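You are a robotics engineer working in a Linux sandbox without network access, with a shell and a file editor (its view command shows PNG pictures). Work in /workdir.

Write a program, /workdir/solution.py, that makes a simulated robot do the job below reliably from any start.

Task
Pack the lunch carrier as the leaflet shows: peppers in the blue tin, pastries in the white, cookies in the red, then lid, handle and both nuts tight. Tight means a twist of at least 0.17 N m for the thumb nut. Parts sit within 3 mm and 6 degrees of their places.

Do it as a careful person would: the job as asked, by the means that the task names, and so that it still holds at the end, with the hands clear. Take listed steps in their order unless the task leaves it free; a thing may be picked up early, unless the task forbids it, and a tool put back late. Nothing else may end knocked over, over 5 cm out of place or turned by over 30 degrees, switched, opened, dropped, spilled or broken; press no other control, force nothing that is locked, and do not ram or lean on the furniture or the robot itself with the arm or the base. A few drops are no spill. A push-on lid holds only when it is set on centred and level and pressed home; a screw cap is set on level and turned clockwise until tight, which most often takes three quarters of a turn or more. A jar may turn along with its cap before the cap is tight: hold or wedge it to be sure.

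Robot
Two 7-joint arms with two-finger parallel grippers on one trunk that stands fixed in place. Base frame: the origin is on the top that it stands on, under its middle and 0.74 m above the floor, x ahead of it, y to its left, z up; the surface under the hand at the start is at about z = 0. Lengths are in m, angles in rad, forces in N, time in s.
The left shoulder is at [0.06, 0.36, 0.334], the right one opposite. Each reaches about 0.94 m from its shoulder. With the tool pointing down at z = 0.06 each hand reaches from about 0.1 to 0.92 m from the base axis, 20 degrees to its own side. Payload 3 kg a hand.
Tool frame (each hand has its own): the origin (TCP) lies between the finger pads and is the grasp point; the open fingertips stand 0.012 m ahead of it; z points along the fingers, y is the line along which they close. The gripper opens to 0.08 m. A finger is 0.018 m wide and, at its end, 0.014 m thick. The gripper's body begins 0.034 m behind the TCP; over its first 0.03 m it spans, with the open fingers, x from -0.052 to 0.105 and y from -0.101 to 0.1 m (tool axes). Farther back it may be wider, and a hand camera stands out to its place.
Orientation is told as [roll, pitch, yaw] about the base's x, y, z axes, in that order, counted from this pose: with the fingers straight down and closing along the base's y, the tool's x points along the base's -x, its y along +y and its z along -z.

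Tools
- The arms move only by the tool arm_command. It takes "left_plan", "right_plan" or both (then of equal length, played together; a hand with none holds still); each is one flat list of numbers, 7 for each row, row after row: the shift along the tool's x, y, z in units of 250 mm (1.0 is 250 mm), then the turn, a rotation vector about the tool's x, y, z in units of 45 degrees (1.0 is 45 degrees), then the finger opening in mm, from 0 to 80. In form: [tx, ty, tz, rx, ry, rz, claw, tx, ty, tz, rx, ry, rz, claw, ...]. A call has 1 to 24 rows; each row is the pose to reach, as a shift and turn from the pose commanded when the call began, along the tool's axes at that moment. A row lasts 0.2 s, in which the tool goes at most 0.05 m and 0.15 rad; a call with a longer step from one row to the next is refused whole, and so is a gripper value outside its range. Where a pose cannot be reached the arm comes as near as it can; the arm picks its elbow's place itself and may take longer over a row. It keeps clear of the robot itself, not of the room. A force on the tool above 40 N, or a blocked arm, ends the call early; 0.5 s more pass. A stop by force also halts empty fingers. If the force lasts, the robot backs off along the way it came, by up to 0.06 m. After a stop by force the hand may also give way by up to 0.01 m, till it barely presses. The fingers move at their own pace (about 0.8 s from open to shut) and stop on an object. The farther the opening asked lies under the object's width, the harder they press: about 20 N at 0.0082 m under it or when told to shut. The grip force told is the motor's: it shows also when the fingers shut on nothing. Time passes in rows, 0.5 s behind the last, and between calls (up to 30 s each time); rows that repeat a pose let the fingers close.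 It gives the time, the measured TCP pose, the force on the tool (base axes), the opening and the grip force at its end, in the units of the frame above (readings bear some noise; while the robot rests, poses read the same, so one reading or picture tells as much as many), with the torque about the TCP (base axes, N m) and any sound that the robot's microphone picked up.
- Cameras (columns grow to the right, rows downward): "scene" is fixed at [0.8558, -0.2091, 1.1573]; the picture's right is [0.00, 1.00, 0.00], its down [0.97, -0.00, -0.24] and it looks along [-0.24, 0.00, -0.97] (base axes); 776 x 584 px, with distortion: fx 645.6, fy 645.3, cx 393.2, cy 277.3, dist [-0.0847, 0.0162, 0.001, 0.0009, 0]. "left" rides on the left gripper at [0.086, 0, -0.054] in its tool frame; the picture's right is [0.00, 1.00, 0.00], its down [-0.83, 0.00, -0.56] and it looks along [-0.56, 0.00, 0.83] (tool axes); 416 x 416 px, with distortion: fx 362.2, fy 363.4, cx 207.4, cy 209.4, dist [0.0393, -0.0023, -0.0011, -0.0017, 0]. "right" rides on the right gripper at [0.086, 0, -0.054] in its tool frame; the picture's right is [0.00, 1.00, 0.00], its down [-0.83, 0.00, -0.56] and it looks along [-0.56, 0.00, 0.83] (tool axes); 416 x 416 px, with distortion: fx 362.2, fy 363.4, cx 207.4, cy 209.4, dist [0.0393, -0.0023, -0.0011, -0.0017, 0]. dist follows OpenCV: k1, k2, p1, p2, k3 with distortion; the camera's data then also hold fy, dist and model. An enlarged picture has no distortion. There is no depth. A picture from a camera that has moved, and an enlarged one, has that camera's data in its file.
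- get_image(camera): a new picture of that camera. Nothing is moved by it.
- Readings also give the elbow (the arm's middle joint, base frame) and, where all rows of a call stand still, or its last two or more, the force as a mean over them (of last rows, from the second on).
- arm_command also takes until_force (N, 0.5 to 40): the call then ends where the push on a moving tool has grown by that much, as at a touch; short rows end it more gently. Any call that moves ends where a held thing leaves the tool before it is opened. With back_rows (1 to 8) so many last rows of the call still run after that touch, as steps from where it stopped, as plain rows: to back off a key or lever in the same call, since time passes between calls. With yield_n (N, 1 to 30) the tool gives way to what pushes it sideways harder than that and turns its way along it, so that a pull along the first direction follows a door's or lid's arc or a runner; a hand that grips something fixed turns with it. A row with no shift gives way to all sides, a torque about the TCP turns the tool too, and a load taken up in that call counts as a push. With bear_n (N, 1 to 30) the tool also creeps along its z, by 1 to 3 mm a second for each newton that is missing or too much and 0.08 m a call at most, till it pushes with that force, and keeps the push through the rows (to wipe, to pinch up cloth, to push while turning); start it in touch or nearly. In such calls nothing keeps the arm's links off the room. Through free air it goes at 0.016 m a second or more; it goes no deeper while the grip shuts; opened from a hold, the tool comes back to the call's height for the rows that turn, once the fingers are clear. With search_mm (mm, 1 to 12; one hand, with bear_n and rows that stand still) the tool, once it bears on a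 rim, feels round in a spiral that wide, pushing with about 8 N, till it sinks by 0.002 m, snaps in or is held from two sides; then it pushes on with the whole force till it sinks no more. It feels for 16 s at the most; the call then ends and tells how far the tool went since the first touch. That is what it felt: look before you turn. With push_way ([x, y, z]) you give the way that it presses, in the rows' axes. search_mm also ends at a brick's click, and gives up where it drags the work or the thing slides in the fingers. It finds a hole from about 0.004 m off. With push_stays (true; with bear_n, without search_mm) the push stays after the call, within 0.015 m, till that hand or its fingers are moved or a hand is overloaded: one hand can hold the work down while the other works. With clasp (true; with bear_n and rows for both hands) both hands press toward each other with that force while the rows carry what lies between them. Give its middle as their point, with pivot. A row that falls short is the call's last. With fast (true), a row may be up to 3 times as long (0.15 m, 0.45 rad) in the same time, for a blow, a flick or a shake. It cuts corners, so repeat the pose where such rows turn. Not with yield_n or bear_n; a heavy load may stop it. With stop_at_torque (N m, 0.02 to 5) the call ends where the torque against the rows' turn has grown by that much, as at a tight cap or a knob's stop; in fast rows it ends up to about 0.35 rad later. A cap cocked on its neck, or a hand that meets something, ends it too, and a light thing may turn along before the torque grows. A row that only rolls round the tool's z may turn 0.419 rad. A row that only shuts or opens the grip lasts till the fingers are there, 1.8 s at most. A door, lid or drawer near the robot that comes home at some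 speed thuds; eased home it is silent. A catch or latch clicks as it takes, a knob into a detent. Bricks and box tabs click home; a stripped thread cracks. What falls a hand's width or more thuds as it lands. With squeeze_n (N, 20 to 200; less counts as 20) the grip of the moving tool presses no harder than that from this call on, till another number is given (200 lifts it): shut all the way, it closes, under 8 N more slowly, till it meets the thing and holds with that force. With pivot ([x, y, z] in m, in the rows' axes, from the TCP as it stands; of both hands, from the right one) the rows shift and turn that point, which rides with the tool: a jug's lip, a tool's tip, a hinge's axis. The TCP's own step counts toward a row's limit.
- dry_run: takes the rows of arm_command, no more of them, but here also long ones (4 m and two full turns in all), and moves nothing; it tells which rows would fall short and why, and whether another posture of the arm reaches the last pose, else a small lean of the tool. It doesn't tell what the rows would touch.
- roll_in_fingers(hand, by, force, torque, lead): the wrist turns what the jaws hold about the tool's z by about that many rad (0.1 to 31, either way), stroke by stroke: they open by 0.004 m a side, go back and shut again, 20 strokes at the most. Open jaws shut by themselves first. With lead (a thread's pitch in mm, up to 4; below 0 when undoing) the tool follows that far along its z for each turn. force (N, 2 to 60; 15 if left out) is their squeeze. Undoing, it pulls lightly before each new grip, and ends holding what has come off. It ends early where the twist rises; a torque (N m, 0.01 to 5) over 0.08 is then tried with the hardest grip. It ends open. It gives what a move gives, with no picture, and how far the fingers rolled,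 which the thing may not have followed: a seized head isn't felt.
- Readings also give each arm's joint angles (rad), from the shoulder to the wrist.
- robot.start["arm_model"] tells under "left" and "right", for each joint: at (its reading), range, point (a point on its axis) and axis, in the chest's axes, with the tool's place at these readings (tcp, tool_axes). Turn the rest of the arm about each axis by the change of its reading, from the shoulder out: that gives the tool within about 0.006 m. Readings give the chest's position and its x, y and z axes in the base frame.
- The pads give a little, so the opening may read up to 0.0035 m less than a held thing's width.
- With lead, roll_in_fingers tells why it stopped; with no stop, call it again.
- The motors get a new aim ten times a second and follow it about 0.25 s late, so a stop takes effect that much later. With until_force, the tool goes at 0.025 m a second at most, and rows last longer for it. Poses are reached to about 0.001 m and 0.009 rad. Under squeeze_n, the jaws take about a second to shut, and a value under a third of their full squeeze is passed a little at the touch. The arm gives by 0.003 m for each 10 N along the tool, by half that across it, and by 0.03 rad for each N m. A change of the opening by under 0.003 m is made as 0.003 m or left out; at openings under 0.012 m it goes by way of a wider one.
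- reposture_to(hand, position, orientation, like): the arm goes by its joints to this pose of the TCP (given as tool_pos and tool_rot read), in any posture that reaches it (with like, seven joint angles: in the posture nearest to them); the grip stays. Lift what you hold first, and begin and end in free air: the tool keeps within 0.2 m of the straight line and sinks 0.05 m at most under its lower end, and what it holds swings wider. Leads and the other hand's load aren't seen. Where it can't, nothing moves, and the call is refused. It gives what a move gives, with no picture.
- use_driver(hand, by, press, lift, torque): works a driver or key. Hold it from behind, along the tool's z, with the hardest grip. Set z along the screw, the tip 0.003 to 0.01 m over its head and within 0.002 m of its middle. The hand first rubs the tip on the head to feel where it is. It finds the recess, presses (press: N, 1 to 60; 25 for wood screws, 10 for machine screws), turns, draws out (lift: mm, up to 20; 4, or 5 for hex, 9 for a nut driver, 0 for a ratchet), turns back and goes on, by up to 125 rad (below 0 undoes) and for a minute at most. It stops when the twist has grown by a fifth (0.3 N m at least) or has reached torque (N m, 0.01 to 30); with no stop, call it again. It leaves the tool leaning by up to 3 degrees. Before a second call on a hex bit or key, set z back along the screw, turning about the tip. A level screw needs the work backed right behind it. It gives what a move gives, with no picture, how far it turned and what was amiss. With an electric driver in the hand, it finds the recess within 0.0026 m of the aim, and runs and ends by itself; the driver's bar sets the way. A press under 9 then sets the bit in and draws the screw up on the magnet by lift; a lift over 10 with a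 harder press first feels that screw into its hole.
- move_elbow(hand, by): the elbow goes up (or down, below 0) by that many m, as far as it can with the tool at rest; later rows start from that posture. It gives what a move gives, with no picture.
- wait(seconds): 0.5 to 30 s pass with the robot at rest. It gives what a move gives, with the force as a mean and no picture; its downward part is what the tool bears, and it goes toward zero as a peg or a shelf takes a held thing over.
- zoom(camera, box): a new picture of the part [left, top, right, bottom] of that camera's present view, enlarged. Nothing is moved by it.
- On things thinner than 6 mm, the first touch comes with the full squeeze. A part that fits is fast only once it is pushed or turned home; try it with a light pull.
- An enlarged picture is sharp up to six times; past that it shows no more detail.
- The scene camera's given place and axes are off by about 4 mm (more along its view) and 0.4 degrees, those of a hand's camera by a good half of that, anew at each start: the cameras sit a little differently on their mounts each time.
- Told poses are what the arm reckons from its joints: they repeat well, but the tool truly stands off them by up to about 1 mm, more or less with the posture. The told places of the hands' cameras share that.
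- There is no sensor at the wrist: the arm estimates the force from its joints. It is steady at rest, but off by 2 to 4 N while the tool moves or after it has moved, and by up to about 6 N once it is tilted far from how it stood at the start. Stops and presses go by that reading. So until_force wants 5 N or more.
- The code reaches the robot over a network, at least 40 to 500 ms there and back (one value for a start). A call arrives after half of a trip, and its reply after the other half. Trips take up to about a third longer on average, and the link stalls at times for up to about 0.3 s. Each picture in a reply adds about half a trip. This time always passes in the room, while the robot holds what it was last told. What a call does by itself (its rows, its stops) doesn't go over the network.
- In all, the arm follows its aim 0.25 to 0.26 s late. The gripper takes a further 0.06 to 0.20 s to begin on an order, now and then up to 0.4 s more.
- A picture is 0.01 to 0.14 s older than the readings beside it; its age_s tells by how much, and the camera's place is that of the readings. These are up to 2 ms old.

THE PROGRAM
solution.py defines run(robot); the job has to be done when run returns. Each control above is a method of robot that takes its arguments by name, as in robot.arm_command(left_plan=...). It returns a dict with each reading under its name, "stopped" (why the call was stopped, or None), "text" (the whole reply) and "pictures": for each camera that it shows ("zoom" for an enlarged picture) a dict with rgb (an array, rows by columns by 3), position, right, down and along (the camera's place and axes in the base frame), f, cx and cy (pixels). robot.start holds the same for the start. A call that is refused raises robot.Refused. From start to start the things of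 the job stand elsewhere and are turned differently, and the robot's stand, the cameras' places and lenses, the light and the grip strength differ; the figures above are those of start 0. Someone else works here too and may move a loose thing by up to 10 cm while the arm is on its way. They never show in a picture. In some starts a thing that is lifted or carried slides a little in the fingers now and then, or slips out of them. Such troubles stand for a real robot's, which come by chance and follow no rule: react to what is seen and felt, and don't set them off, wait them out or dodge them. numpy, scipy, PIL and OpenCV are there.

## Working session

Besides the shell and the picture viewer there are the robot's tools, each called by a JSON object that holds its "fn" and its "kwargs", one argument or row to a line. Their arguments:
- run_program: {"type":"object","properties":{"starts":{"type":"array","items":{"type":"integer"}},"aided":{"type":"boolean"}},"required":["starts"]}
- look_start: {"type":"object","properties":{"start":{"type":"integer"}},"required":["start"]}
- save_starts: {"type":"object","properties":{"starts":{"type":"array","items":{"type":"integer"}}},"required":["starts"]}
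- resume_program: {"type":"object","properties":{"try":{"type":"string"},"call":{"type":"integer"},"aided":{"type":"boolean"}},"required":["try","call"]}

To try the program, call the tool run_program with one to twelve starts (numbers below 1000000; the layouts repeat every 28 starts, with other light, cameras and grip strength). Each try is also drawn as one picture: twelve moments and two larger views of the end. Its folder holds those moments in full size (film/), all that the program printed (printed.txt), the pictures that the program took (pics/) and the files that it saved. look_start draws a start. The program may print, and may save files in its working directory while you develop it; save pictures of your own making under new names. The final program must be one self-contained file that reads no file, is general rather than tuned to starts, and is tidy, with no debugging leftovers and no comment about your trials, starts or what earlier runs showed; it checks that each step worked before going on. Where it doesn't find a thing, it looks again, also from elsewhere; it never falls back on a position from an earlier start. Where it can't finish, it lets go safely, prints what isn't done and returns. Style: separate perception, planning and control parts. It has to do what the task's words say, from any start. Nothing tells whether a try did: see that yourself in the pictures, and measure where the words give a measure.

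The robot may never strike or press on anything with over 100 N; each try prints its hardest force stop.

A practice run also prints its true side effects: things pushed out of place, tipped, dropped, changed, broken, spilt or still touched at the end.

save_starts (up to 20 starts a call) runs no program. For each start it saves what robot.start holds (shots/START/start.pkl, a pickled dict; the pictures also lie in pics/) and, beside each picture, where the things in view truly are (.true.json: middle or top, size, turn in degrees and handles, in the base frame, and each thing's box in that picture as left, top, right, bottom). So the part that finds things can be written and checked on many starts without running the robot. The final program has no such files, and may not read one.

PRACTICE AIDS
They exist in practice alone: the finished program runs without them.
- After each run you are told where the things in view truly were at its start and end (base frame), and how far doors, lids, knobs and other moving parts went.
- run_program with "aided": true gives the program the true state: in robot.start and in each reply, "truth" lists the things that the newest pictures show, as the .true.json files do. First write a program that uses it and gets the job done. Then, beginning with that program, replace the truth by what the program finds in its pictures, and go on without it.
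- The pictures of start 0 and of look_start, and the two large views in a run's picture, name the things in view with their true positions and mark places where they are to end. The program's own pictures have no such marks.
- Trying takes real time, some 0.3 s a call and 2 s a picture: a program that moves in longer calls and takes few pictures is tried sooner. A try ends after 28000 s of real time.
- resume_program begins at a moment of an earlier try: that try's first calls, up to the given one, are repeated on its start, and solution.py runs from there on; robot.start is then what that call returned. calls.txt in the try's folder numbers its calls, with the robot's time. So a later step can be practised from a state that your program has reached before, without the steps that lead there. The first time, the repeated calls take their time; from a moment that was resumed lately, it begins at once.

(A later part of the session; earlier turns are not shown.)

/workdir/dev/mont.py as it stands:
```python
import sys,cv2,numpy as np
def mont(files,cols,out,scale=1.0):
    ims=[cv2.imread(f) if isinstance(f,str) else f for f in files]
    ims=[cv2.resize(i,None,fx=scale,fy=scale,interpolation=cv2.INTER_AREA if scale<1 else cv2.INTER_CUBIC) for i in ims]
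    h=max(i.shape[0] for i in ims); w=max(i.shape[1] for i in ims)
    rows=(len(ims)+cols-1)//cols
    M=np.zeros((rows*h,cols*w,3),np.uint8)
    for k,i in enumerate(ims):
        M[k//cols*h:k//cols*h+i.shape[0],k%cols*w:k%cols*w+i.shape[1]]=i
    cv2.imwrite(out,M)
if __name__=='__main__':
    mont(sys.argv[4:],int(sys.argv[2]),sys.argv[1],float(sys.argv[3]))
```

```bash
cd /workdir; cat src/d_plan.py; cat src/e_control.py
```

```text
# ======================================================================================================
# Planning: routes and viewpoints
# ======================================================================================================

ROW_SHIFT, ROW_TURN, ROW_ROLL = 0.045, 0.135, 0.4  # the most that a row may do
HEADROOM = 15 * MM


def attitude(heading, lean=0.0):
    """Tool axes for a hand whose camera faces along the heading; a positive lean swings the camera up."""
    return turn(Z, heading) @ turn(Y, lean) @ DOWN


def heading_of(tool):
    return Pose(R=tool.R @ DOWN).yaw


def bearing(vector):
    return float(np.arctan2(vector[1], vector[0]))


def eye_pose(target, distance, heading, slant):
    """The tool pose from which the camera looks at the target, by `slant` off the vertical."""
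    axes = attitude(heading, CAMERA_TILT - slant)
    return Pose(target - distance * axes @ CAMERA.R[:, 2] - axes @ CAMERA_AT, axes)


class Terrain:
    """The height of whatever stands on the table, with each thing widened by a margin."""
    LOW, HIGH = REACH_LOW - 0.15, REACH_HIGH + 0.15

    def __init__(self, bodies, margin):
        self.step = np.clip(margin / 3, 0.7 * MM, 4 * MM)
        self.heights = np.zeros(((self.HIGH - self.LOW) / self.step).astype(int), np.float32)
        for body in bodies:
            for solid in body.shape.solids:
                self.add(solid, body.pose, margin)

    def cells(self, points):
        return np.clip(((points[:, :2] - self.LOW) / self.step).round().astype(int), 0, np.array(self.heights.shape) - 1)

    def add(self, solid, pose, margin):
        points = pose(solid.points)
        first, last = self.cells(np.array([points.min(0) - margin, points.max(0) + margin]))
        window = np.s_[first[0]:last[0] + 1, first[1]:last[1] + 1]
        places = np.stack(np.mgrid[window], -1) * self.step + self.LOW - pose.p[:2]
        normals = solid.planes[:, :3] @ pose.R.T
        slack = margin * np.hypot(normals[:, 0], normals[:, 1]) - solid.planes[:, 3] - places @ normals[:, :2].T
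        upper = normals[:, 2] > -1e-4
        top = (slack[..., upper] / np.maximum(normals[upper, 2], 1e-4)).min(-1)
        covered = top >= (slack[..., ~upper] / normals[~upper, 2]).max(-1)
        if solid.floor is not None:
            top[np.linalg.norm(places, axis=-1) < TIN_INSIDE * MM - margin] = solid.floor * MM
        self.heights[window] = np.maximum(self.heights[window], np.where(covered, top + pose.p[2], 0))

    def gap(self, points):
        """How far the points may sink before one of them touches; below zero, how far they must rise."""
        return float((points[:, 2] - self.heights[tuple(self.cells(points).T)]).min())


def straight(start, *goals, pace=1.0):
    """Rows along straight lines through the goals."""
    route = []
    for goal in goals:
        distance, angle = start.gap(goal)
        count = int(max(distance / ROW_SHIFT, angle / ROW_TURN) / pace) + 1
        route += [start.toward(goal, (k + 1) / count) for k in range(count)]
        start = goal
    return route


def sweep(start, goal, swing, count):
    """Poses from the start to the goal, with the heading swung by the given angle on the way."""
    unswung = goal.turned(turn(Z, -swing))
    return [start.toward(unswung, share).turned(turn(Z, swing * share)) for share in np.linspace(0, 1, count + 1)]


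def transit(start, goal, swing, terrain, skin):
    """Rows from the start to the goal that take the skin's points over the terrain, and no higher."""
    distance, angle = start.gap(goal.turned(turn(Z, -swing)))
    poses = sweep(start, goal, swing, int(max(distance / 0.02, (angle + abs(swing)) / 0.12)) + 1)
    needed = np.array([pose.p[2] + max(0, HEADROOM - terrain.gap(pose(skin))) for pose in poses])
    needed = np.maximum(needed, np.maximum(np.r_[needed[1:], 0], np.r_[0, needed[:-1]]) - 5 * MM)
    apart = np.abs(np.arange(len(poses))[:, None] - np.arange(len(poses)))
    needed = (needed - apart * 0.025).max(1)
    heights = np.minimum(np.maximum.accumulate(needed), np.maximum.accumulate(needed[::-1])[::-1])
    raised = [Pose((*pose.p[:2], height), pose.R) for pose, height in zip(poses, heights)]
    route, fine = [start], straight(start, *raised, goal, pace=0.2)
    for pose, following in zip(fine, fine[1:]):
        distance, angle = route[-1].gap(following)
        if distance > ROW_SHIFT or angle > ROW_TURN:
            route.append(pose)
    return route[1:] + [goal]


# ======================================================================================================
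# Planning: the places on the carrier, and grips
# ======================================================================================================

SEATS = {'blue tin': 4.5, 'white tin': 55.5, 'red tin': 94.5, 'lid': 125.0, 'handle': 151.0}  # over the frame's foot
QUADRANTS = [(22.5, 22.5), (-22.5, -22.5), (-22.5, 22.5), (22.5, -22.5)]
FILLINGS = {  # each tin's food, and the places in it
    'blue tin': ('pepper', QUADRANTS),
    'white tin': ('pastry', [(27.5, 0), (-27.5, 0)]),
    'red tin': ('cookie', QUADRANTS),
}


@dataclass
class Hold:
    """How a part is held, in millimetres: its width, the opening to ask for, and the TCP's height over its base."""
    width: float
    claw: float
    height: float


HOLDS = {
    'pepper': Hold(39, 35, 33), 'pastry': Hold(50, 47, 21), 'cookie': Hold(40, 37, 16.5),  # soft or brittle
    'nut': Hold(24.6, 0, 15.5), 'lid': Hold(25.4, 0, 27), 'handle': Hold(15.5, 0, 36.2),
    **{name: Hold(8, 0, height - 5) for name, height in TIN_HEIGHT.items()},
}
FOOD_LEAN, FOOD_INSET = 14 * DEG, 5.5 * MM  # so the hand clears the rods, and the fingertips the tin's wall
HEADINGS = np.arange(0, 360, 15) * DEG


@dataclass
class Grip:
    """The tool's pose in a part's frame, the part's width there, and how much less this grip is liked."""
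    pose: Pose
    width: float
    cost: float = 0.0

    @property
    def opening(self):
        return min(self.width + 13 * MM, 80 * MM)

    def spun(self, angle):
        return Grip(Pose(R=turn(Z, angle)) @ self.pose, self.width, self.cost)


def usual_grips(kind):
    """The grips by which a part is put into the carrier; for round parts, those at one heading."""
    hold = HOLDS[kind]
    point, width = Z * hold.height * MM, hold.width * MM
    if kind in TIN_HEIGHT:
        wall = (TIN_INSIDE + TIN_OUTSIDE) / 2 * MM * Y
        return [Grip(Pose(point + side * wall, attitude(heading)), width) for side in SIDES for heading in (0, np.pi)]
    if kind == 'handle':
        return [Grip(Pose(point, turn(X, roll * DEG) @ attitude(heading)), width, abs(roll) / 8)
                for roll in (0, -12, 12, -24, 24) for heading in (0, np.pi)]
    if kind in ('nut', 'lid'):
        return [Grip(Pose(point, DOWN), width)]
    point = point + X * FOOD_INSET
    return [Grip(Pose(point, attitude(0, FOOD_LEAN)), width), Grip(Pose(point, attitude(np.pi, -FOOD_LEAN)), width, 2.0)]


def righting_grips(body):
    """Grips that close along the level axis about which a fallen part must turn to stand."""
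    height, width = {'pepper': (24, 39), 'pastry': (14, 50), 'cookie': (12, 40), 'nut': (10, 24.6), 'lid': (22, 25.4),
                     'handle': (24, 72)}.get(body.kind, (None, None))
    if height is None:
        return []
    up = body.pose.R.T @ Z
    away = np.sign(up[1]) * np.pi / 2 if body.kind == 'handle' else bearing(up)
    grips = []
    for lean, flip, (along, raised) in itertools.product(
            np.arange(0, body.pose.tilt + 2 * DEG, 4 * DEG), (0, np.pi), ((0, 0), (3, 3), (6, 7))):
        axes = turn(Z, away) @ turn(Y, lean) @ turn(Z, flip) @ DOWN
        point = (Z * (height + along) + turn(Z, away)[:, 0] * raised) * MM
        grips.append(Grip(Pose(point, axes), width * MM, raised / 4))
    return grips


class Room:
    """Judges how much room the hand has among some bodies when it comes straight down."""
    MARGINS = (7 * MM, 4 * MM, 2 * MM)

    def __init__(self, bodies):
        self.terrains = [Terrain(bodies, margin) for margin in self.MARGINS]

    def cost(self, tool, skin):
        """Nothing for ample room, more for less, and infinity where the hand doesn't fit."""
        points = tool(skin)
        for cost, terrain in zip((0.0, 1.5, 5.0), self.terrains):
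            if terrain.gap(points) > 1.5 * MM:
                return cost
        return np.inf


def free_spots(mats, bodies, radius):
    """Points on the mats with nothing within the radius, the roomiest first."""
    spots = np.vstack([mat.pose(corners(*(np.linspace(-reach, reach, 6) for reach in
                                          (mat.shape.solids[0].points.max(0)[:2] - radius) / MM), (MAT_TOP,)))
                       for mat in mats])
    skins = np.vstack([body.skin[::5, :2] for body in bodies])
    room = np.array([np.linalg.norm(skins - spot[:2], axis=1).min() for spot in spots])
    return [spots[k] for k in np.argsort(-room) if room[k] > radius + 15 * MM]

# ======================================================================================================
# Control: routes to arm commands
# ======================================================================================================

ROWS_PER_CALL = 24
WRIST_MIDDLE, WRIST_SPAN = -45 * DEG, 164 * DEG  # the last joint's range, to either side of its middle


class Mishap(Exception):
    """A step did not go as planned."""


class Arm:
    """One arm: its latest readings, its camera and what it carries."""

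    def __init__(self, robot, side):
        self.robot, self.side = robot, side
        self.sign = 1 if side == 'left' else -1
        self.shoulder = np.array(robot.start['chest position']) + robot.start['arm_model'][side]['point'][0]
        self.lens = robot.start['pictures'][side]
        self.parking = Pose(self.shoulder + (0.38, self.sign * 0.1, 0.02), DOWN)
        self.mount = Pose()
        self.other = None
        self.load = None  # the carried body, with its pose in the tool frame
        self.read(robot.start)
        self.claw = self.opening

    def read(self, reply):
        angles = Rotation.from_euler('xyz', reply[f'{self.side}_tool_rot'])
        self.tool = Pose(reply[f'{self.side}_tool_pos'], angles.as_matrix() @ DOWN)
        self.opening = reply[f'{self.side}_gripper_width']
        self.squeeze = reply[f'{self.side}_gripper_force']
        self.force = np.array(reply[f'{self.side}_ft_force'])
        self.torque = np.array(reply[f'{self.side}_ft_torque'])
        self.joints = np.array(reply[f'{self.side}_joint angles'])

    @property
    def carried(self):
        return self.load and self.load.at(self.tool @ self.load.pose)

    def hold(self, body):
        self.load = body.at(self.tool.inverse() @ body.pose)

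    def distance(self, point):
        return float(np.linalg.norm((point - self.shoulder)[:2]))

    def wrist(self, tool):
        """About how far the last joint would stand off the middle of its range at a pose."""
        return wrap(self.sign * (heading_of(tool) - bearing(tool.p - self.shoulder)) - WRIST_MIDDLE)

    def swing(self, goal):
        """By how much the heading must change on the way to the goal, keeping within the wrist's range."""
        now = self.joints[6] - WRIST_MIDDLE
        now += wrap(self.wrist(self.tool) - now)
        return self.sign * (self.wrist(goal) - now) + wrap(bearing(goal.p - self.shoulder) - bearing(self.tool.p - self.shoulder))

    def effort(self, start, goal):
        """The seconds that a move takes, plus a charge for ending near the arm's limits."""
        seconds = 0.2 * max(start.gap(goal)[0] / ROW_SHIFT, abs(self.wrist(goal) - self.wrist(start)) / ROW_TURN)
        stretch = np.linalg.norm(goal((0, 0, -0.21)) - self.shoulder)
        return seconds + 20 * max(0, abs(self.wrist(goal)) - WRIST_SPAN + 0.25) + 100 * max(0, stretch - 0.72)

    def is_at(self, goal, distance=6 * MM, angle=2 * DEG):
        return all(np.less(self.tool.gap(goal), (distance, angle)))

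    def plan(self, route):
        """A route's poses as rows, counted from where the tool stands. A number in a route sets the fingers."""
        rows, back, pose, claw, spin = [], self.tool.inverse(), self.tool, self.claw, np.zeros(3)
        for item in route:
            pose, claw = (item, claw) if isinstance(item, Pose) else (pose, item)
            step = back @ pose
            short = turn_vector(step.R)
            spin = min(short, short - 2 * np.pi * unit(short), key=lambda option: np.linalg.norm(option - spin))
            rows.append([*step.p / 0.25, *spin / (45 * DEG), float(np.clip(claw / MM, 0, 80))])
        return rows

    def reaches(self, *goals):
        """Whether the arm can go to the goals, one after the other; all but the first lie close together."""
        lead = goals[0].shifted(Z * 0.1)
        route = sweep(self.tool, lead, self.swing(lead), 10)[1:] + list(goals)
        reply = self.robot.dry_run(**{f'{self.side}_plan': np.ravel(self.plan(route)).tolist()})
        return 'fall short' not in reply['text']

    def run(self, route, **options):
        """Play a route. Returns why it was stopped, if it was."""
        return play({self: route}, **options)

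    def settle(self, goal, point=(0, 0, 0), tolerance=0.3 * MM):
        """Go to a pose nearby, and correct until a point of the tool frame is where it should be."""
        for _ in range(3):
            self.run(straight(self.tool, goal, pace=0.6))
            if np.linalg.norm(self.tool(point) - goal(point)) < tolerance and self.is_at(goal, angle=0.4 * DEG):
                break

    def press_to(self, goal, force):
        """Go straight to a pose, slowly. Returns whether a touch of that force ended the move."""
        for _ in range(3):
            stopped = self.run(straight(self.tool, goal, pace=0.5), until_force=force)
            if not slipped(stopped):
                return bool(stopped)
        raise Mishap('the grip does not hold')

    def blinds(self):
        return [(solid, pose, 2 * MM) for solid, pose in hand_pieces(self.tool, self.opening)]

    def look(self, centre=None, radius=None):
        """A picture from the hand's camera; enlarged round a ball, if one is given."""
        if centre is None:
            picture = self.robot.get_image(camera=self.side)['pictures'][self.side]
        else:
            seen = (self.tool @ CAMERA @ self.mount).inverse()(centre)
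            depth, edge = max(seen[2], 0.03), min(self.lens['rgb'].shape[:2])
            half = np.clip(self.lens['f'] * radius / depth * np.linalg.norm(seen) / depth, edge / 12, edge / 2)
            middle = np.clip(seen[:2] / depth * self.lens['f'] + (self.lens['cx'], self.lens['cy']), half, edge - half)
            box = np.r_[middle - half, middle + half].round().astype(int).tolist()
            picture = self.robot.zoom(camera=self.side, box=box)['pictures']['zoom']
        return View(picture, self.mount, self.blinds()[:2 * len(FINGER)] + self.other.blinds())


def slipped(stopped):
    """Whether a call ended because the grip went slack. A light grip does that without losing its load, too."""
    return 'left the tool' in (stopped or '')


def play(routes, **options):
    """Play one call's worth of the routes of one or both arms together. Returns why it was stopped, if it was."""
    plans = {arm: arm.plan(route[:ROWS_PER_CALL]) for arm, route in routes.items()}
    count = max(map(len, plans.values()))
    flat = {f'{arm.side}_plan': np.ravel(rows + rows[-1:] * (count - len(rows))).tolist() for arm, rows in plans.items()}
    reply = next(iter(plans)).robot.arm_command(**flat, **options)
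    for arm, rows in plans.items():
        arm.claw = rows[-1][-1] * MM
        arm.read(reply)
        arm.other.read(reply)
    return reply['stopped']
```

```bash
cd /workdir; cat dev/lib.py; cat dev/x5.py; cat dev/t7.py; cat dev/x1.py
```

```text
import glob, json, sys, time, pickle, os
sys.path.insert(0,'/workdir/dev')
from mont import mont
for _f in sorted(glob.glob('/workdir/src/[a-z]_*.py')):
    exec(compile(open(_f).read(), _f, 'exec'))
np.set_printoptions(precision=4, suppress=True, linewidth=170)
def loadpic(f):
    d = json.load(open(f[:-4] + '.json')); d['rgb'] = cv2.imread(f)[:, :, ::-1].copy(); return d
def tool_of(view): return view.told @ CAMERA.inverse()
def loadview(f, mount=None, opening=0.08):
    v = View(loadpic(f), mount)
    if opening is not None: v.blinds = [(s, p, 1.5*MM) for s, p in hand_pieces(tool_of(v), opening)[:4]]
    return v
def draw(view, bodies, k=2, scenery=(), col=(0,255,0)):
    im = cv2.resize(np.ascontiguousarray(view.rgb[:, :, ::-1]), None, fx=k, fy=k, interpolation=cv2.INTER_CUBIC)
    for b in bodies:
        P, N = contours(view, b, blinds_of([o for o in (*bodies, *scenery) if o is not b]))
        if len(P):
            for u in view.project(P):
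                cv2.circle(im, tuple(np.round(((u + 0.5) * k - 0.5) * 16).astype(int)), 16, col, -1, cv2.LINE_AA, 4)
    return im
def fmt(b): return f"{b.kind} p={np.round(b.pose.p*1000,2)} yaw={b.pose.yaw/DEG:.2f} tilt={b.pose.tilt/DEG:.1f} q={b.quality:.2f}"
def survey_views(d):
    fs = [f for f in sorted(glob.glob(d + '/pics/*.png')) if '000_' not in f][:6]
    return [loadview(f) for f in fs]
def survey_truth(d):
    T = {}
    for l in json.load(open(d + '/truth.json')):
        for t in l: T[(t['name'], round(t['centre'][0], 2), round(t['centre'][1], 2))] = t
    return list(T.values())

import json
def run(robot):
    L, R = Arm(robot, 'left'), Arm(robot, 'right'); L.other, R.other = R, L
    P = lambda x, y, d, s: eye_pose(np.array([x, y, 0.0]), d, 0, s * DEG)
    out = []
    for a, b in ((P(0.53, 0.15, 0.54, 25), P(0.46, -0.42, 0.60, 22)), (P(0.55, 0.25, 0.42, 0), P(0.48, -0.28, 0.52, 0)), (P(0.55, 0.03, 0.42, 0), P(0.50, -0.52, 0.52, 0))):
        r = play({L: straight(L.tool, a), R: straight(R.tool, b)})
        print(r['time_s'], np.round(L.tool.gap(a), 3), np.round(R.tool.gap(b), 3))
        for side in ('left', 'right'):
            out.append(robot.get_image(camera=side)['truth'])
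    json.dump(out, open('truth.json', 'w'))
from lib import *
KIND = {'carrier frame':'frame','blue food tin':'blue tin','white food tin':'white tin','red food tin':'red tin','stuffed pepper':'pepper','coiled pastry':'pastry','syrup cookie':'cookie','carrier lid':'lid','carrier handle':'handle','thumb nut':'nut'}
COUNTS={'frame':1,'blue tin':1,'white tin':1,'red tin':1,'lid':1,'handle':1,'pepper':4,'pastry':2,'cookie':4,'nut':2}
ims=[]
for s in sys.argv[1:]:
    d=f'runs/013_start{s}'; V=survey_views(d); t0=time.process_time()
    fx=find(V,[(Body(k,Pose()),1) for k in FIXTURES]); t1=time.process_time()
    mats=[b for b in fx if 'mat' in b.kind]
    B=find(V,[(Body(k,Pose()),n) for k,n in COUNTS.items()],mats); t2=time.process_time()
    print('start',s,f'{t1-t0:.1f} {t2-t1:.1f}s',[f'{b.kind[:4]} {b.pose.p[:2].round(3)} {b.pose.yaw/DEG:.0f} q{b.quality:.2f}' if b.kind=='leaflet' else f'{b.quality:.2f}' for b in fx])
    line=[]
    for t in survey_truth(d):
        k=KIND[t['name']]; c=np.array(t['centre'])
        def mid(b):
            P=np.vstack([b.shape.skin,[[0,0,0]]]); return b.pose((P.min(0)+P.max(0))/2)
        cand=[b for b in B if b.kind==k]
        if not cand: line.append(f'{k} MISSING'); continue
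        b=min(cand,key=lambda b:np.linalg.norm(mid(b)-c)); e=np.linalg.norm(mid(b)-c)/MM
        dy=0 if b.shape.round or t['tilt']>50 else wrap(b.pose.yaw/DEG-t['yaw'],180)
        bad=e>6 or abs(dy)>4 or abs(b.pose.tilt/DEG-t['tilt'])>8
        line.append(f"{'!!' if bad else ''}{k[:4]} {e:.0f}/q{b.quality*100:.0f}"+(f" y{dy:.0f}" if abs(dy)>2 else '')+(f" t{b.pose.tilt/DEG:.0f}({t['tilt']})" if t['tilt']>2 or b.pose.tilt>3*DEG else ''))
    print('   ',', '.join(l for l in line if '!!' in l or 'MISS' in l or int(l.split('/q')[1][:2])<52)); print('    nuts',[f'z{b.pose.p[2]/MM:.0f} t{b.pose.tilt/DEG:.0f} q{b.quality:.2f}' for b in B if b.kind=='nut'])
    ims.append(draw(V[0],B+fx,1))
mont(ims,4,'v/m.png',0.9)

import json, pickle, time
np.set_printoptions(precision=4, suppress=True, linewidth=170)
KIND = {'carrier frame':'frame','blue food tin':'blue tin','white food tin':'white tin','red food tin':'red tin','stuffed pepper':'pepper','coiled pastry':'pastry','syrup cookie':'cookie','carrier lid':'lid','carrier handle':'handle','thumb nut':'nut'}
def truth_bodies(truth):
    out = []
    for t in truth:
        k = KIND.get(t['name'], 'nut' if 'nut' in t['name'] else None)
        if k and t['tilt'] < 2:
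            z = min((0, 0.008), key=lambda v: abs(v - t['foot_top_z'][0]))
            out.append(Body(k, Pose([t['centre'][0], t['centre'][1], z], turn(Z, t['yaw'] * DEG))))
    return out
def fmt(b): return f"{b.kind} p={np.round(b.pose.p*1000,2)} yaw={b.pose.yaw/DEG:.2f} tilt={b.pose.tilt/DEG:.1f} q={b.quality:.2f}"
def tail(r, n=2): return ' | '.join(r['text'].splitlines()[-n:])
def calibrate(A, frame):
    az = np.arctan2(*(frame.centre - A.shoulder)[1::-1])
    views = []
    for h in (-80, 0, 80):
        A.run(straight(A.tool, eye_pose(frame.centre, 0.30, az + h * DEG, CAMERA_TILT)))
        views.append(A.look(frame.centre, 0.115))
    fit([frame], views, [RESTING], reach=8 * MM, mount_doubt=(2*MM,)*3 + (0.3*DEG,)*3)
    A.mount = views[0].mount
    print(A.side, 'mount', A.mount.p / MM, turn_vector(A.mount.R) / DEG, fmt(frame), [v.slip for v in views])

def exp_finger(robot, L, R):
    # dry runs
    for lean, h in ((0, 0), (0, 130), (-50, 0), (50, 0)):
        goal = Pose((0.62, -0.1, 0.02), attitude(h * DEG, lean * DEG))
        r = robot.dry_run(left_plan=np.ravel(L.plan([L.tool.toward(goal, 0.5), goal])).tolist())
        print('DRY', {k: v for k, v in r.items() if k not in ('truth', 'pictures')})
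    # finger profile against the table's front edge
    Rr = attitude(np.pi / 2)
    R.run(straight(R.tool, Pose((0.80, -0.30, 0.12), Rr)), claw=0)
    edge = None
    for depth in (4, 10, 16, 22, 28, 34, 40):
        x0 = 0.80 if edge is None else edge + 0.008
        R.run(straight(R.tool, Pose((x0, -0.30, R.tool.p[2]), Rr), Pose((x0, -0.30, (12 - depth) * MM), Rr)))
        r = R.run(straight(R.tool, R.tool.shifted(-X * (0.1 if edge is None else 0.02))), until_force=6)
        edge = R.tool.p[0]
        print('depth', depth, R.tool.p / MM, R.force, R.opening, r['stopped'] and r['stopped'][:30])
    R.run(straight(R.tool, R.tool.shifted(X * 0.02), Pose((0.78, -0.30, 0.2), Rr), Pose((0.5, -0.55, 0.3), DOWN)))
    # leaning postures of the left arm
    for h in (0, 45, 90, 45, 0, -45, -90, -135, -180, -225):
        goal = Pose((0.47, -0.15, 0.24), attitude(h * DEG, 18 * DEG))
        r = L.run(straight(L.tool, goal))
        print(h, L.joints, np.round(L.tool.gap(goal), 4), r['time_s'], [v for k, v in r.items() if 'allow' in k])

def exp_nut(robot, L, R, bodies):
    frame = [b for b in bodies if b.kind == 'frame'][0]
    R.run(straight(R.tool, Pose((0.5, -0.55, 0.3), DOWN)))
    L.run(straight(L.tool, eye_pose(np.array([0.53, 0.15, 0]), 0.4, 0, 0.1)))
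    t = robot.get_image(camera='left')['truth']
    nut = [b for b in truth_bodies(t) if b.kind == 'nut'][0]
    calibrate(L, frame)
    for h, last in ((0, False), (-90, True)):
        g = Pose(nut.pose.p + Z * 15 * MM, attitude(h * DEG))
        L.run(straight(L.tool, g.shifted(Z * (0.02 if last else 0.2)), g.shifted(Z * (0.02 if last else 0.06))), claw=0.04)
        v = L.look(nut.centre, 0.025)
        fit([nut], [v], [RESTING]); print(fmt(nut))
        g = Pose(nut.pose.p + Z * 15 * MM, attitude(h * DEG))
        L.run(straight(L.tool, g, pace=0.5) + [g, 0.0] + ([] if last else [0.04]))
        print('grip', L.opening, L.squeeze)
    held = nut.at(nut.pose)
    rod = frame.pose(np.array([70, 0, 165]) * MM)
    h = frame.pose.yaw; h = wrap(h + 50 * DEG, np.pi) - 50 * DEG
    hover = Pose(rod + Z * (15 + 8) * MM, attitude(h))
    L.run(straight(L.tool, L.tool.shifted(Z * 0.2), hover.shifted(Z * 0.03), hover) + [hover])
    v = L.look(L.tool((0, 0, 0.015)), 0.03)
    held.pose = Pose(L.tool((0, 0, 0.015)))
    fit([held], [v], [(2*MM,2*MM,1*MM,0.05,0.05,0.05)], reach=2*MM); print('in hand', L.tool.inverse()(held.pose.p) / MM, fmt(held))
    r = L.run(straight(L.tool, L.tool.shifted(-Z * 0.016), pace=0.2), until_force=5)
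    print('touch', L.tool.p / MM, rod / MM, L.force, r['stopped'])
    L.look(L.tool((0, 0, 0.015)), 0.03)
    for k in range(4):
        r = L.call('roll_in_fingers', by=(7, 31, 31, 10)[k], force=20, torque=0.25, lead=1.0)
        print('roll', r['time_s'], L.tool.p / MM, heading_of(L.tool) / DEG, L.opening, L.force, L.torque, r['stopped'], tail(r, 3))
        L.look(L.tool((0, 0, 0.015)), 0.03)
        if k == 1: break

def exp_drop(robot, L, R, bodies, food, tin, drops):
    frame = [b for b in bodies if b.kind == 'frame'][0]
    T = [b for b in bodies if b.kind == tin][0]
    L.run(straight(L.tool, Pose((0.35, 0.6, 0.35), DOWN)))
    calibrate(R, frame)
    items = sorted([b for b in bodies if b.kind == food], key=lambda b: b.pose.p[1])
    h, w = {'pepper': (33, 39.2), 'cookie': (17.5, 40), 'pastry': (20, 50)}[food]
    places = [(27.7, 0), (-27.7, 0)] if food == 'pastry' else [(22.7, 22.7), (-22.7, 22.7), (22.7, -22.7), (-22.7, -22.7)]
    heads = [wrap(np.arctan2(*(T.pose.R @ np.r_[p, 0])[1::-1]) + np.pi - 45 * DEG) + 45 * DEG for p in places]
    order = np.argsort([abs(wrap(a - 45 * DEG)) for a in heads])
    for item, k, drop in zip(items, order, drops):
        g = Pose(item.pose.p + Z * h * MM, attitude(30 * DEG, 17 * DEG))
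        pre = g @ Pose((0, 0, -0.07))
        R.run(straight(R.tool, Pose((*R.tool.p[:2], 0.25), R.tool.R), Pose((*pre.p[:2], 0.25), g.R), pre), claw=(w + 18) * MM)
        v = R.look(item.centre, 0.04)
        fit([item], [v], [RESTING]); print(fmt(item))
        g.p = item.pose.p + Z * h * MM
        R.run(straight(R.tool, g, pace=0.6) + [g])
        for under in (-1, 2, 5, 9) if drop == drops[0] else (4,):
            R.run([(w - under) * MM, (w - under) * MM]); print('under', under, R.opening, R.squeeze)
        held = item.at(R.tool.inverse() @ item.pose); held.pose.p -= Y * (held.pose(Z * 0.02)[1])
        up = Pose(T.pose(np.r_[places[k], 150] * MM), attitude(heads[k], 17 * DEG))
        mid = Pose((*up.p[:2], 0.25), up.R)
        R.run(straight(R.tool, Pose((*R.tool.p[:2], 0.25), R.tool.R), mid, up) + [up])
        v = R.look(R.tool((0, 0, 0.008)), 0.035)
        now = held.at(R.tool @ held.pose); before = now.centre
        fit([now], [v], [(2*MM,2*MM,2*MM,0.1,0.1,0.1)], reach=2*MM); print('in hand shift', R.tool.R.T @ (now.centre - before) / MM, fmt(now))
        v = R.look(T.centre, 0.085); fit([T], [v], [RESTING], reach=3 * MM, scenery=[now]); print(fmt(T))
        target = T.pose(np.r_[places[k], 3 + drop] * MM)
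        goal = R.tool.shifted(target - (R.tool @ held.pose).p)
        R.run(straight(R.tool, goal.shifted(Z * 0.02)))
        r = R.run(straight(R.tool, goal, pace=0.3), until_force=5); print('down', (R.tool.p - goal.p) / MM, R.force, r['stopped'] and 'STOP')
        R.run([(w + 3) * MM] * 2 + straight(R.tool, R.tool.shifted(Z * 0.1)))
        v = R.look(T.centre, 0.085); fit([T], [v], [RESTING], reach=3 * MM)
        out = Body(food, Pose(target - Z * drop * MM))
        v = R.look(out.centre, 0.04); fit([out], [v], [(3*MM,3*MM,0.5*MM,0.1,0.1,0.1)], scenery=[T])
        print('DROP', drop, places[k], T.pose.inverse()(out.pose.p) / MM, fmt(out))

def run(robot):
    L, R = Arm(robot, 'left'), Arm(robot, 'right'); L.other, R.other = R, L
    bodies = truth_bodies(robot.start['truth'])
    key = round(robot.start['left_tool_pos'][0], 3)
    which = WHICH[min(WHICH, key=lambda k: abs(k - key))]
    if which == 'finger': exp_finger(robot, L, R)
    elif which == 'nut': exp_nut(robot, L, R, bodies)
    else: exp_drop(robot, L, R, bodies, *which)
WHICH = {0.6325: 'nut', 0.5091: 'finger', 0.4833: ('pepper', 'blue tin', (30, 22, 30)), 0.5474: ('cookie', 'red tin', (26, 18, 26)), 0.5392: ('pastry', 'white tin', (32, 24))}
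```

```bash
cd /workdir; cat dev/x3.py; cat dev/x4.py; python3 -c "
import pickle
s=pickle.load(open('shots/0/start.pkl','rb'))
print(s.keys())
print(s['arm_model']['left'])
print(s['text'][:1500])
print({k:(v if k!='rgb' else v.shape) for k,v in s['pictures']['left'].items()})
"
```

```text
import json, pickle, time
np.set_printoptions(precision=4, suppress=True, linewidth=170)
KIND = {'carrier frame':'frame','blue food tin':'blue tin','white food tin':'white tin','red food tin':'red tin','stuffed pepper':'pepper','coiled pastry':'pastry','syrup cookie':'cookie','carrier lid':'lid','carrier handle':'handle','thumb nut':'nut'}
def truth_bodies(truth):
    out = []
    for t in truth:
        k = KIND.get(t['name'], 'nut' if 'nut' in t['name'] else None)
        if k and t['tilt'] < 2:
            z = min((0, 0.008), key=lambda v: abs(v - t['foot_top_z'][0]))
            out.append(Body(k, Pose([t['centre'][0], t['centre'][1], z], turn(Z, t['yaw'] * DEG))))
    return out
def fmt(b): return f"{b.kind} p={np.round(b.pose.p*1000,2)} yaw={b.pose.yaw/DEG:.2f} tilt={b.pose.tilt/DEG:.1f} q={b.quality:.2f}"
def tail(r, n=2): return ' | '.join(r['text'].splitlines()[-n:])
def calibrate(A, frame):
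    az = np.arctan2(*(frame.centre - A.shoulder)[1::-1])
    views = []
    for h in (-80, 0, 80):
        A.run(straight(A.tool, eye_pose(frame.centre, 0.30, az + h * DEG, CAMERA_TILT)))
        views.append(A.look(frame.centre, 0.115))
    fit([frame], views, [RESTING], reach=8 * MM, mount_doubt=(2*MM,)*3 + (0.3*DEG,)*3)
    A.mount = views[0].mount
    print(A.side, 'mount', A.mount.p / MM, turn_vector(A.mount.R) / DEG, fmt(frame), [v.slip for v in views])


def extra(r):
    return [l for l in r['text'].splitlines() if not l.startswith(('left', 'right', 'chest', 'time'))]
def approach(L, item, h, w, heading=-30):
    g = Pose(item.pose.p + Z * h * MM, attitude(heading * DEG, 0))
    pre = g.shifted(Z * 0.06)
    L.run(straight(L.tool, Pose((*L.tool.p[:2], max(L.tool.p[2], 0.1)), L.tool.R), Pose((*pre.p[:2], 0.1), g.R), g.shifted(Z * 0.03)) + [g, g], claw=(w + 16) * MM)
HW = {'pepper': (33, 39.2), 'cookie': (15.5, 40), 'pastry': (18, 50)}

def exp_var(robot, L, R, bodies, plan):
    R.run(straight(R.tool, Pose((0.5, -0.55, 0.3), DOWN)))
    L.run(straight(L.tool, Pose((0.55, 0.15, 0.25), DOWN)), squeeze_n=20)
    for food, n, trials in plan:
        item = [b for b in bodies if b.kind == food][n]
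        h, w = HW[food]
        approach(L, item, h, w)
        home = L.tool
        out = []
        for t in trials.split():
            how, a = t[0], float(t[1:])
            if how == 'A': r = L.run([a * MM])
            if how == 'B': r = L.run([L.tool.shifted(Z * 0.0002 * k) for k in (1, 2, 3, 4)], claw=a * MM)
            if how == 'C':
                rows = [L.plan([L.tool.shifted(Z * 0.0002 * k)], claw=(a + d) * MM)[0] for k, d in enumerate((12, 8, 4, 4, 0, 0, 0), 1)]
                r = robot.arm_command(left_plan=np.ravel(rows).tolist()); L.read(r); L.claw = a * MM
            rec = f'{t}: {L.opening/MM:.1f}/{L.squeeze}'
            ex = extra(r)
            r = L.run([L.tool.shifted(Z * 0.01), L.tool.shifted(Z * 0.01), home])
            rec += f' {L.opening/MM:.1f}/{L.squeeze}' + (str(ex + extra(r)) if ex + extra(r) else '')
            out.append(rec)
            L.run([(w + 14) * MM] * 2)
            if 'crash' in rec: break
        print(food, n, ' | '.join(out))

def run(robot):
    L, R = Arm(robot, 'left'), Arm(robot, 'right'); L.other, R.other = R, L
    bodies = truth_bodies(robot.start['truth'])
    key = round(robot.start['left_tool_pos'][0], 3)
    exp_var(robot, L, R, bodies, WHICH[min(WHICH, key=lambda k: abs(k - key))])
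WHICH = {0.6325: [('pastry', 0, 'A46 B46 C46 A46 B46 C46 A44 B44 C44'), ('cookie', 0, 'A38.5 B38.5 C38.5 A37 B37 C37 A0'), ('cookie', 1, 'A0 A0 A0 A38.5 A38.5 A38'), ('pepper', 0, 'A37.5 B37.5 C37.5 A35')],
  0.5474: [('pastry', 0, 'B46 C46 A46 B46 C46 A46 B44 C44 A44'), ('cookie', 0, 'B38.5 C38.5 A38.5 A37 B37 C37 A0'), ('cookie', 1, 'A0 A0 A0 A38.5 A38.5 A38'), ('pepper', 0, 'A37.5 B37.5 C37.5 A35')],
  0.4833: [('pastry', 0, 'C46 A46 B46 C46 A46 B46 C44 A44 B44'), ('pastry', 1, 'A47.5 B47.5 C47.5 A47.5 B47.5 C47.5'), ('cookie', 0, 'C38.5 A38.5 B38.5 A37 B37 C37 A0'), ('pepper', 0, 'A37.5 B37.5 C37.5 A35')],
  0.5091: [('pastry', 0, 'A44 B44 C44 A44 B44 C44 A46 B46 C46'), ('pastry', 1, 'A47.5 B47.5 C47.5 A47.5 B47.5 C47.5'), ('cookie', 0, 'A0 A0 A38 B38 C38 A38 B38 C38'), ('pepper', 0, 'A37.5 B37.5 C37.5 A35')]}

import json, pickle, time
np.set_printoptions(precision=4, suppress=True, linewidth=170)
KIND = {'carrier frame':'frame','blue food tin':'blue tin','white food tin':'white tin','red food tin':'red tin','stuffed pepper':'pepper','coiled pastry':'pastry','syrup cookie':'cookie','carrier lid':'lid','carrier handle':'handle','thumb nut':'nut'}
def truth_bodies(truth):
    out = []
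    for t in truth:
        k = KIND.get(t['name'], 'nut' if 'nut' in t['name'] else None)
        if k and t['tilt'] < 2:
            z = min((0, 0.008), key=lambda v: abs(v - t['foot_top_z'][0]))
            out.append(Body(k, Pose([t['centre'][0], t['centre'][1], z], turn(Z, t['yaw'] * DEG))))
    return out
def fmt(b): return f"{b.kind} p={np.round(b.pose.p*1000,2)} yaw={b.pose.yaw/DEG:.2f} tilt={b.pose.tilt/DEG:.1f} q={b.quality:.2f}"
def tail(r, n=2): return ' | '.join(r['text'].splitlines()[-n:])
def calibrate(A, frame):
    az = np.arctan2(*(frame.centre - A.shoulder)[1::-1])
    views = []
    for h in (-80, 0, 80):
        A.run(straight(A.tool, eye_pose(frame.centre, 0.30, az + h * DEG, CAMERA_TILT)))
        views.append(A.look(frame.centre, 0.115))
    fit([frame], views, [RESTING], reach=8 * MM, mount_doubt=(2*MM,)*3 + (0.3*DEG,)*3)
    A.mount = views[0].mount
    print(A.side, 'mount', A.mount.p / MM, turn_vector(A.mount.R) / DEG, fmt(frame), [v.slip for v in views])


def extra(r):
    return [l for l in r['text'].splitlines() if not l.startswith(('left', 'right', 'chest', 'time'))]
def approach(L, item, h, w, heading=-30):
    g = Pose(item.pose.p + Z * h * MM, attitude(heading * DEG, 0))
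    pre = g.shifted(Z * 0.06)
    L.run(straight(L.tool, Pose((*L.tool.p[:2], max(L.tool.p[2], 0.1)), L.tool.R), Pose((*pre.p[:2], 0.1), g.R), g.shifted(Z * 0.03)) + [g, g], claw=(w + 16) * MM)
HW = {'pepper': (33, 39.2), 'cookie': (15.5, 40), 'pastry': (18, 50)}


def exp_var(robot, L, R, bodies, plan):
    R.run(straight(R.tool, Pose((0.5, -0.55, 0.3), DOWN)))
    L.run(straight(L.tool, Pose((0.55, 0.15, 0.25), DOWN)), squeeze_n=20)
    items = [b for b in bodies if b.kind == 'cookie']
    for item, (a, n) in zip(items, plan):
        approach(L, item, 15.5, 40, heading=-90)
        v = L.look(item.centre, 0.04)
        out = []
        for k in range(n):
            r = L.run([a * MM])
            rec = f'{L.opening/MM:.1f}/{L.squeeze:.0f}'
            ex = extra(r)
            if k % 3 == 2:
                r = L.run([L.tool.shifted(Z * 0.002), L.tool]); ex += extra(r); rec += f'>{L.squeeze:.0f}'
            out.append(rec + ('L' if 'left the' in str(ex) else '') + ('CRASH' if 'crash' in str(ex) else ''))
            L.run([0.052])
            if 'CRASH' in out[-1]: break
        print(a, ' '.join(out))

def run(robot):
    L, R = Arm(robot, 'left'), Arm(robot, 'right'); L.other, R.other = R, L
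    exp_var(robot, L, R, truth_bodies(robot.start['truth']), [(37, 12), (36, 12), (34.5, 9), (0, 9)])
dict_keys(['stopped', 'text', 'time_s', 'left_tool_pos', 'left_tool_rot', 'left_ft_force', 'left_ft_torque', 'left_gripper_width', 'left_gripper_force', 'left_joint angles', 'left_elbow', 'right_tool_pos', 'right_tool_rot', 'right_ft_force', 'right_ft_torque', 'right_gripper_width', 'right_gripper_force', 'right_joint angles', 'right_elbow', 'chest position', 'chest axes', 'pictures', 'arm_model'])
{'at': [0.06318, 0.11135, 0.085, 1.98357, -0.01134, 1.04667, 0.15376], 'range': [[-2.86234, 2.86234], [-1.72788, 1.72788], [-2.86234, 2.86234], [0.10472, 3.03687], [-2.86234, 2.86234], [-0.57596, 3.12414], [-3.64774, 2.07694]], 'point': [[0.06, 0.36, 0.0], [0.06, 0.36, 0.0], [0.0951, 0.3578, 0.3141], [0.1761, 0.3456, 0.3049], [0.5457, 0.2895, 0.1843], [0.5457, 0.2895, 0.1843], [0.6327, 0.2761, 0.0773]], 'axis': [[0.0, 0.0, -1.0], [0.0632, 0.998, 0.0], [-0.1109, 0.007, -0.9938], [0.1471, 0.9891, -0.0094], [-0.8558, 0.1321, 0.5002], [0.1528, 0.9883, 0.0004], [-0.0005, -0.0004, 1.0]], 'slides': [False, False, False, False, False, False, False], 'tcp': [0.6327, 0.2761, -0.0227], 'tool_axes': [[-1.0, -0.0004, -0.0005], [-0.0004, 1.0, 0.0004], [0.0005, 0.0004, -1.0]]}
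time_s: 0.0
left_tool_pos: [0.6325, 0.2761, 0.3113]
left_tool_rot: [0.0, 0.0, 0.0]
left_ft_force: [0.0, 0.0, 0.0]
left_ft_torque: [0.0, 0.0, 0.0]
left_gripper_width: 0.08
left_gripper_force: 0.0
left_joint angles: [0.063, 0.112, 0.086, 1.984, -0.012, 1.047, 0.154]
left_elbow: [0.1761, 0.3459, 0.6389]
right_tool_pos: [0.5936, -0.2359, 0.2732]
right_tool_rot: [0.0, 0.0, 0.0]
right_ft_force: [0.0, 0.0, 0.0]
right_ft_torque: [0.0, 0.0, 0.0]
right_gripper_width: 0.08
right_gripper_force: 0.1
right_joint angles: [0.134, 0.065, 0.094, 2.149, -0.007, 0.929, 0.234]
right_elbow: [0.1608, -0.3392, 0.6441]
chest position: [-0.0001, 0.0, 0.334]
chest axes: [[1.0, 0.0, 0.0], [0.0, 1.0, 0.0], [0.0, 0.0, 1.0]]
{'position': array([0.547 , 0.2767, 0.3659]), 'right': array([3.e-04, 1.e+00, 6.e-04]), 'down': array([ 8.263e-01, -6.000e-04,  5.633e-01]), 'along': array([ 5.633e-01,  3.000e-04, -8.263e-01]), 'f': 362.2, 'cx': 207.4, 'cy': 209.4, 'fy': 363.4, 'dist': array([ 0.0393, -0.0023, -0.0011, -0.0017,  0.    ]), 'model': 'radial', 'age_s': 0.026, 'rgb': (416, 416, 3)}
```

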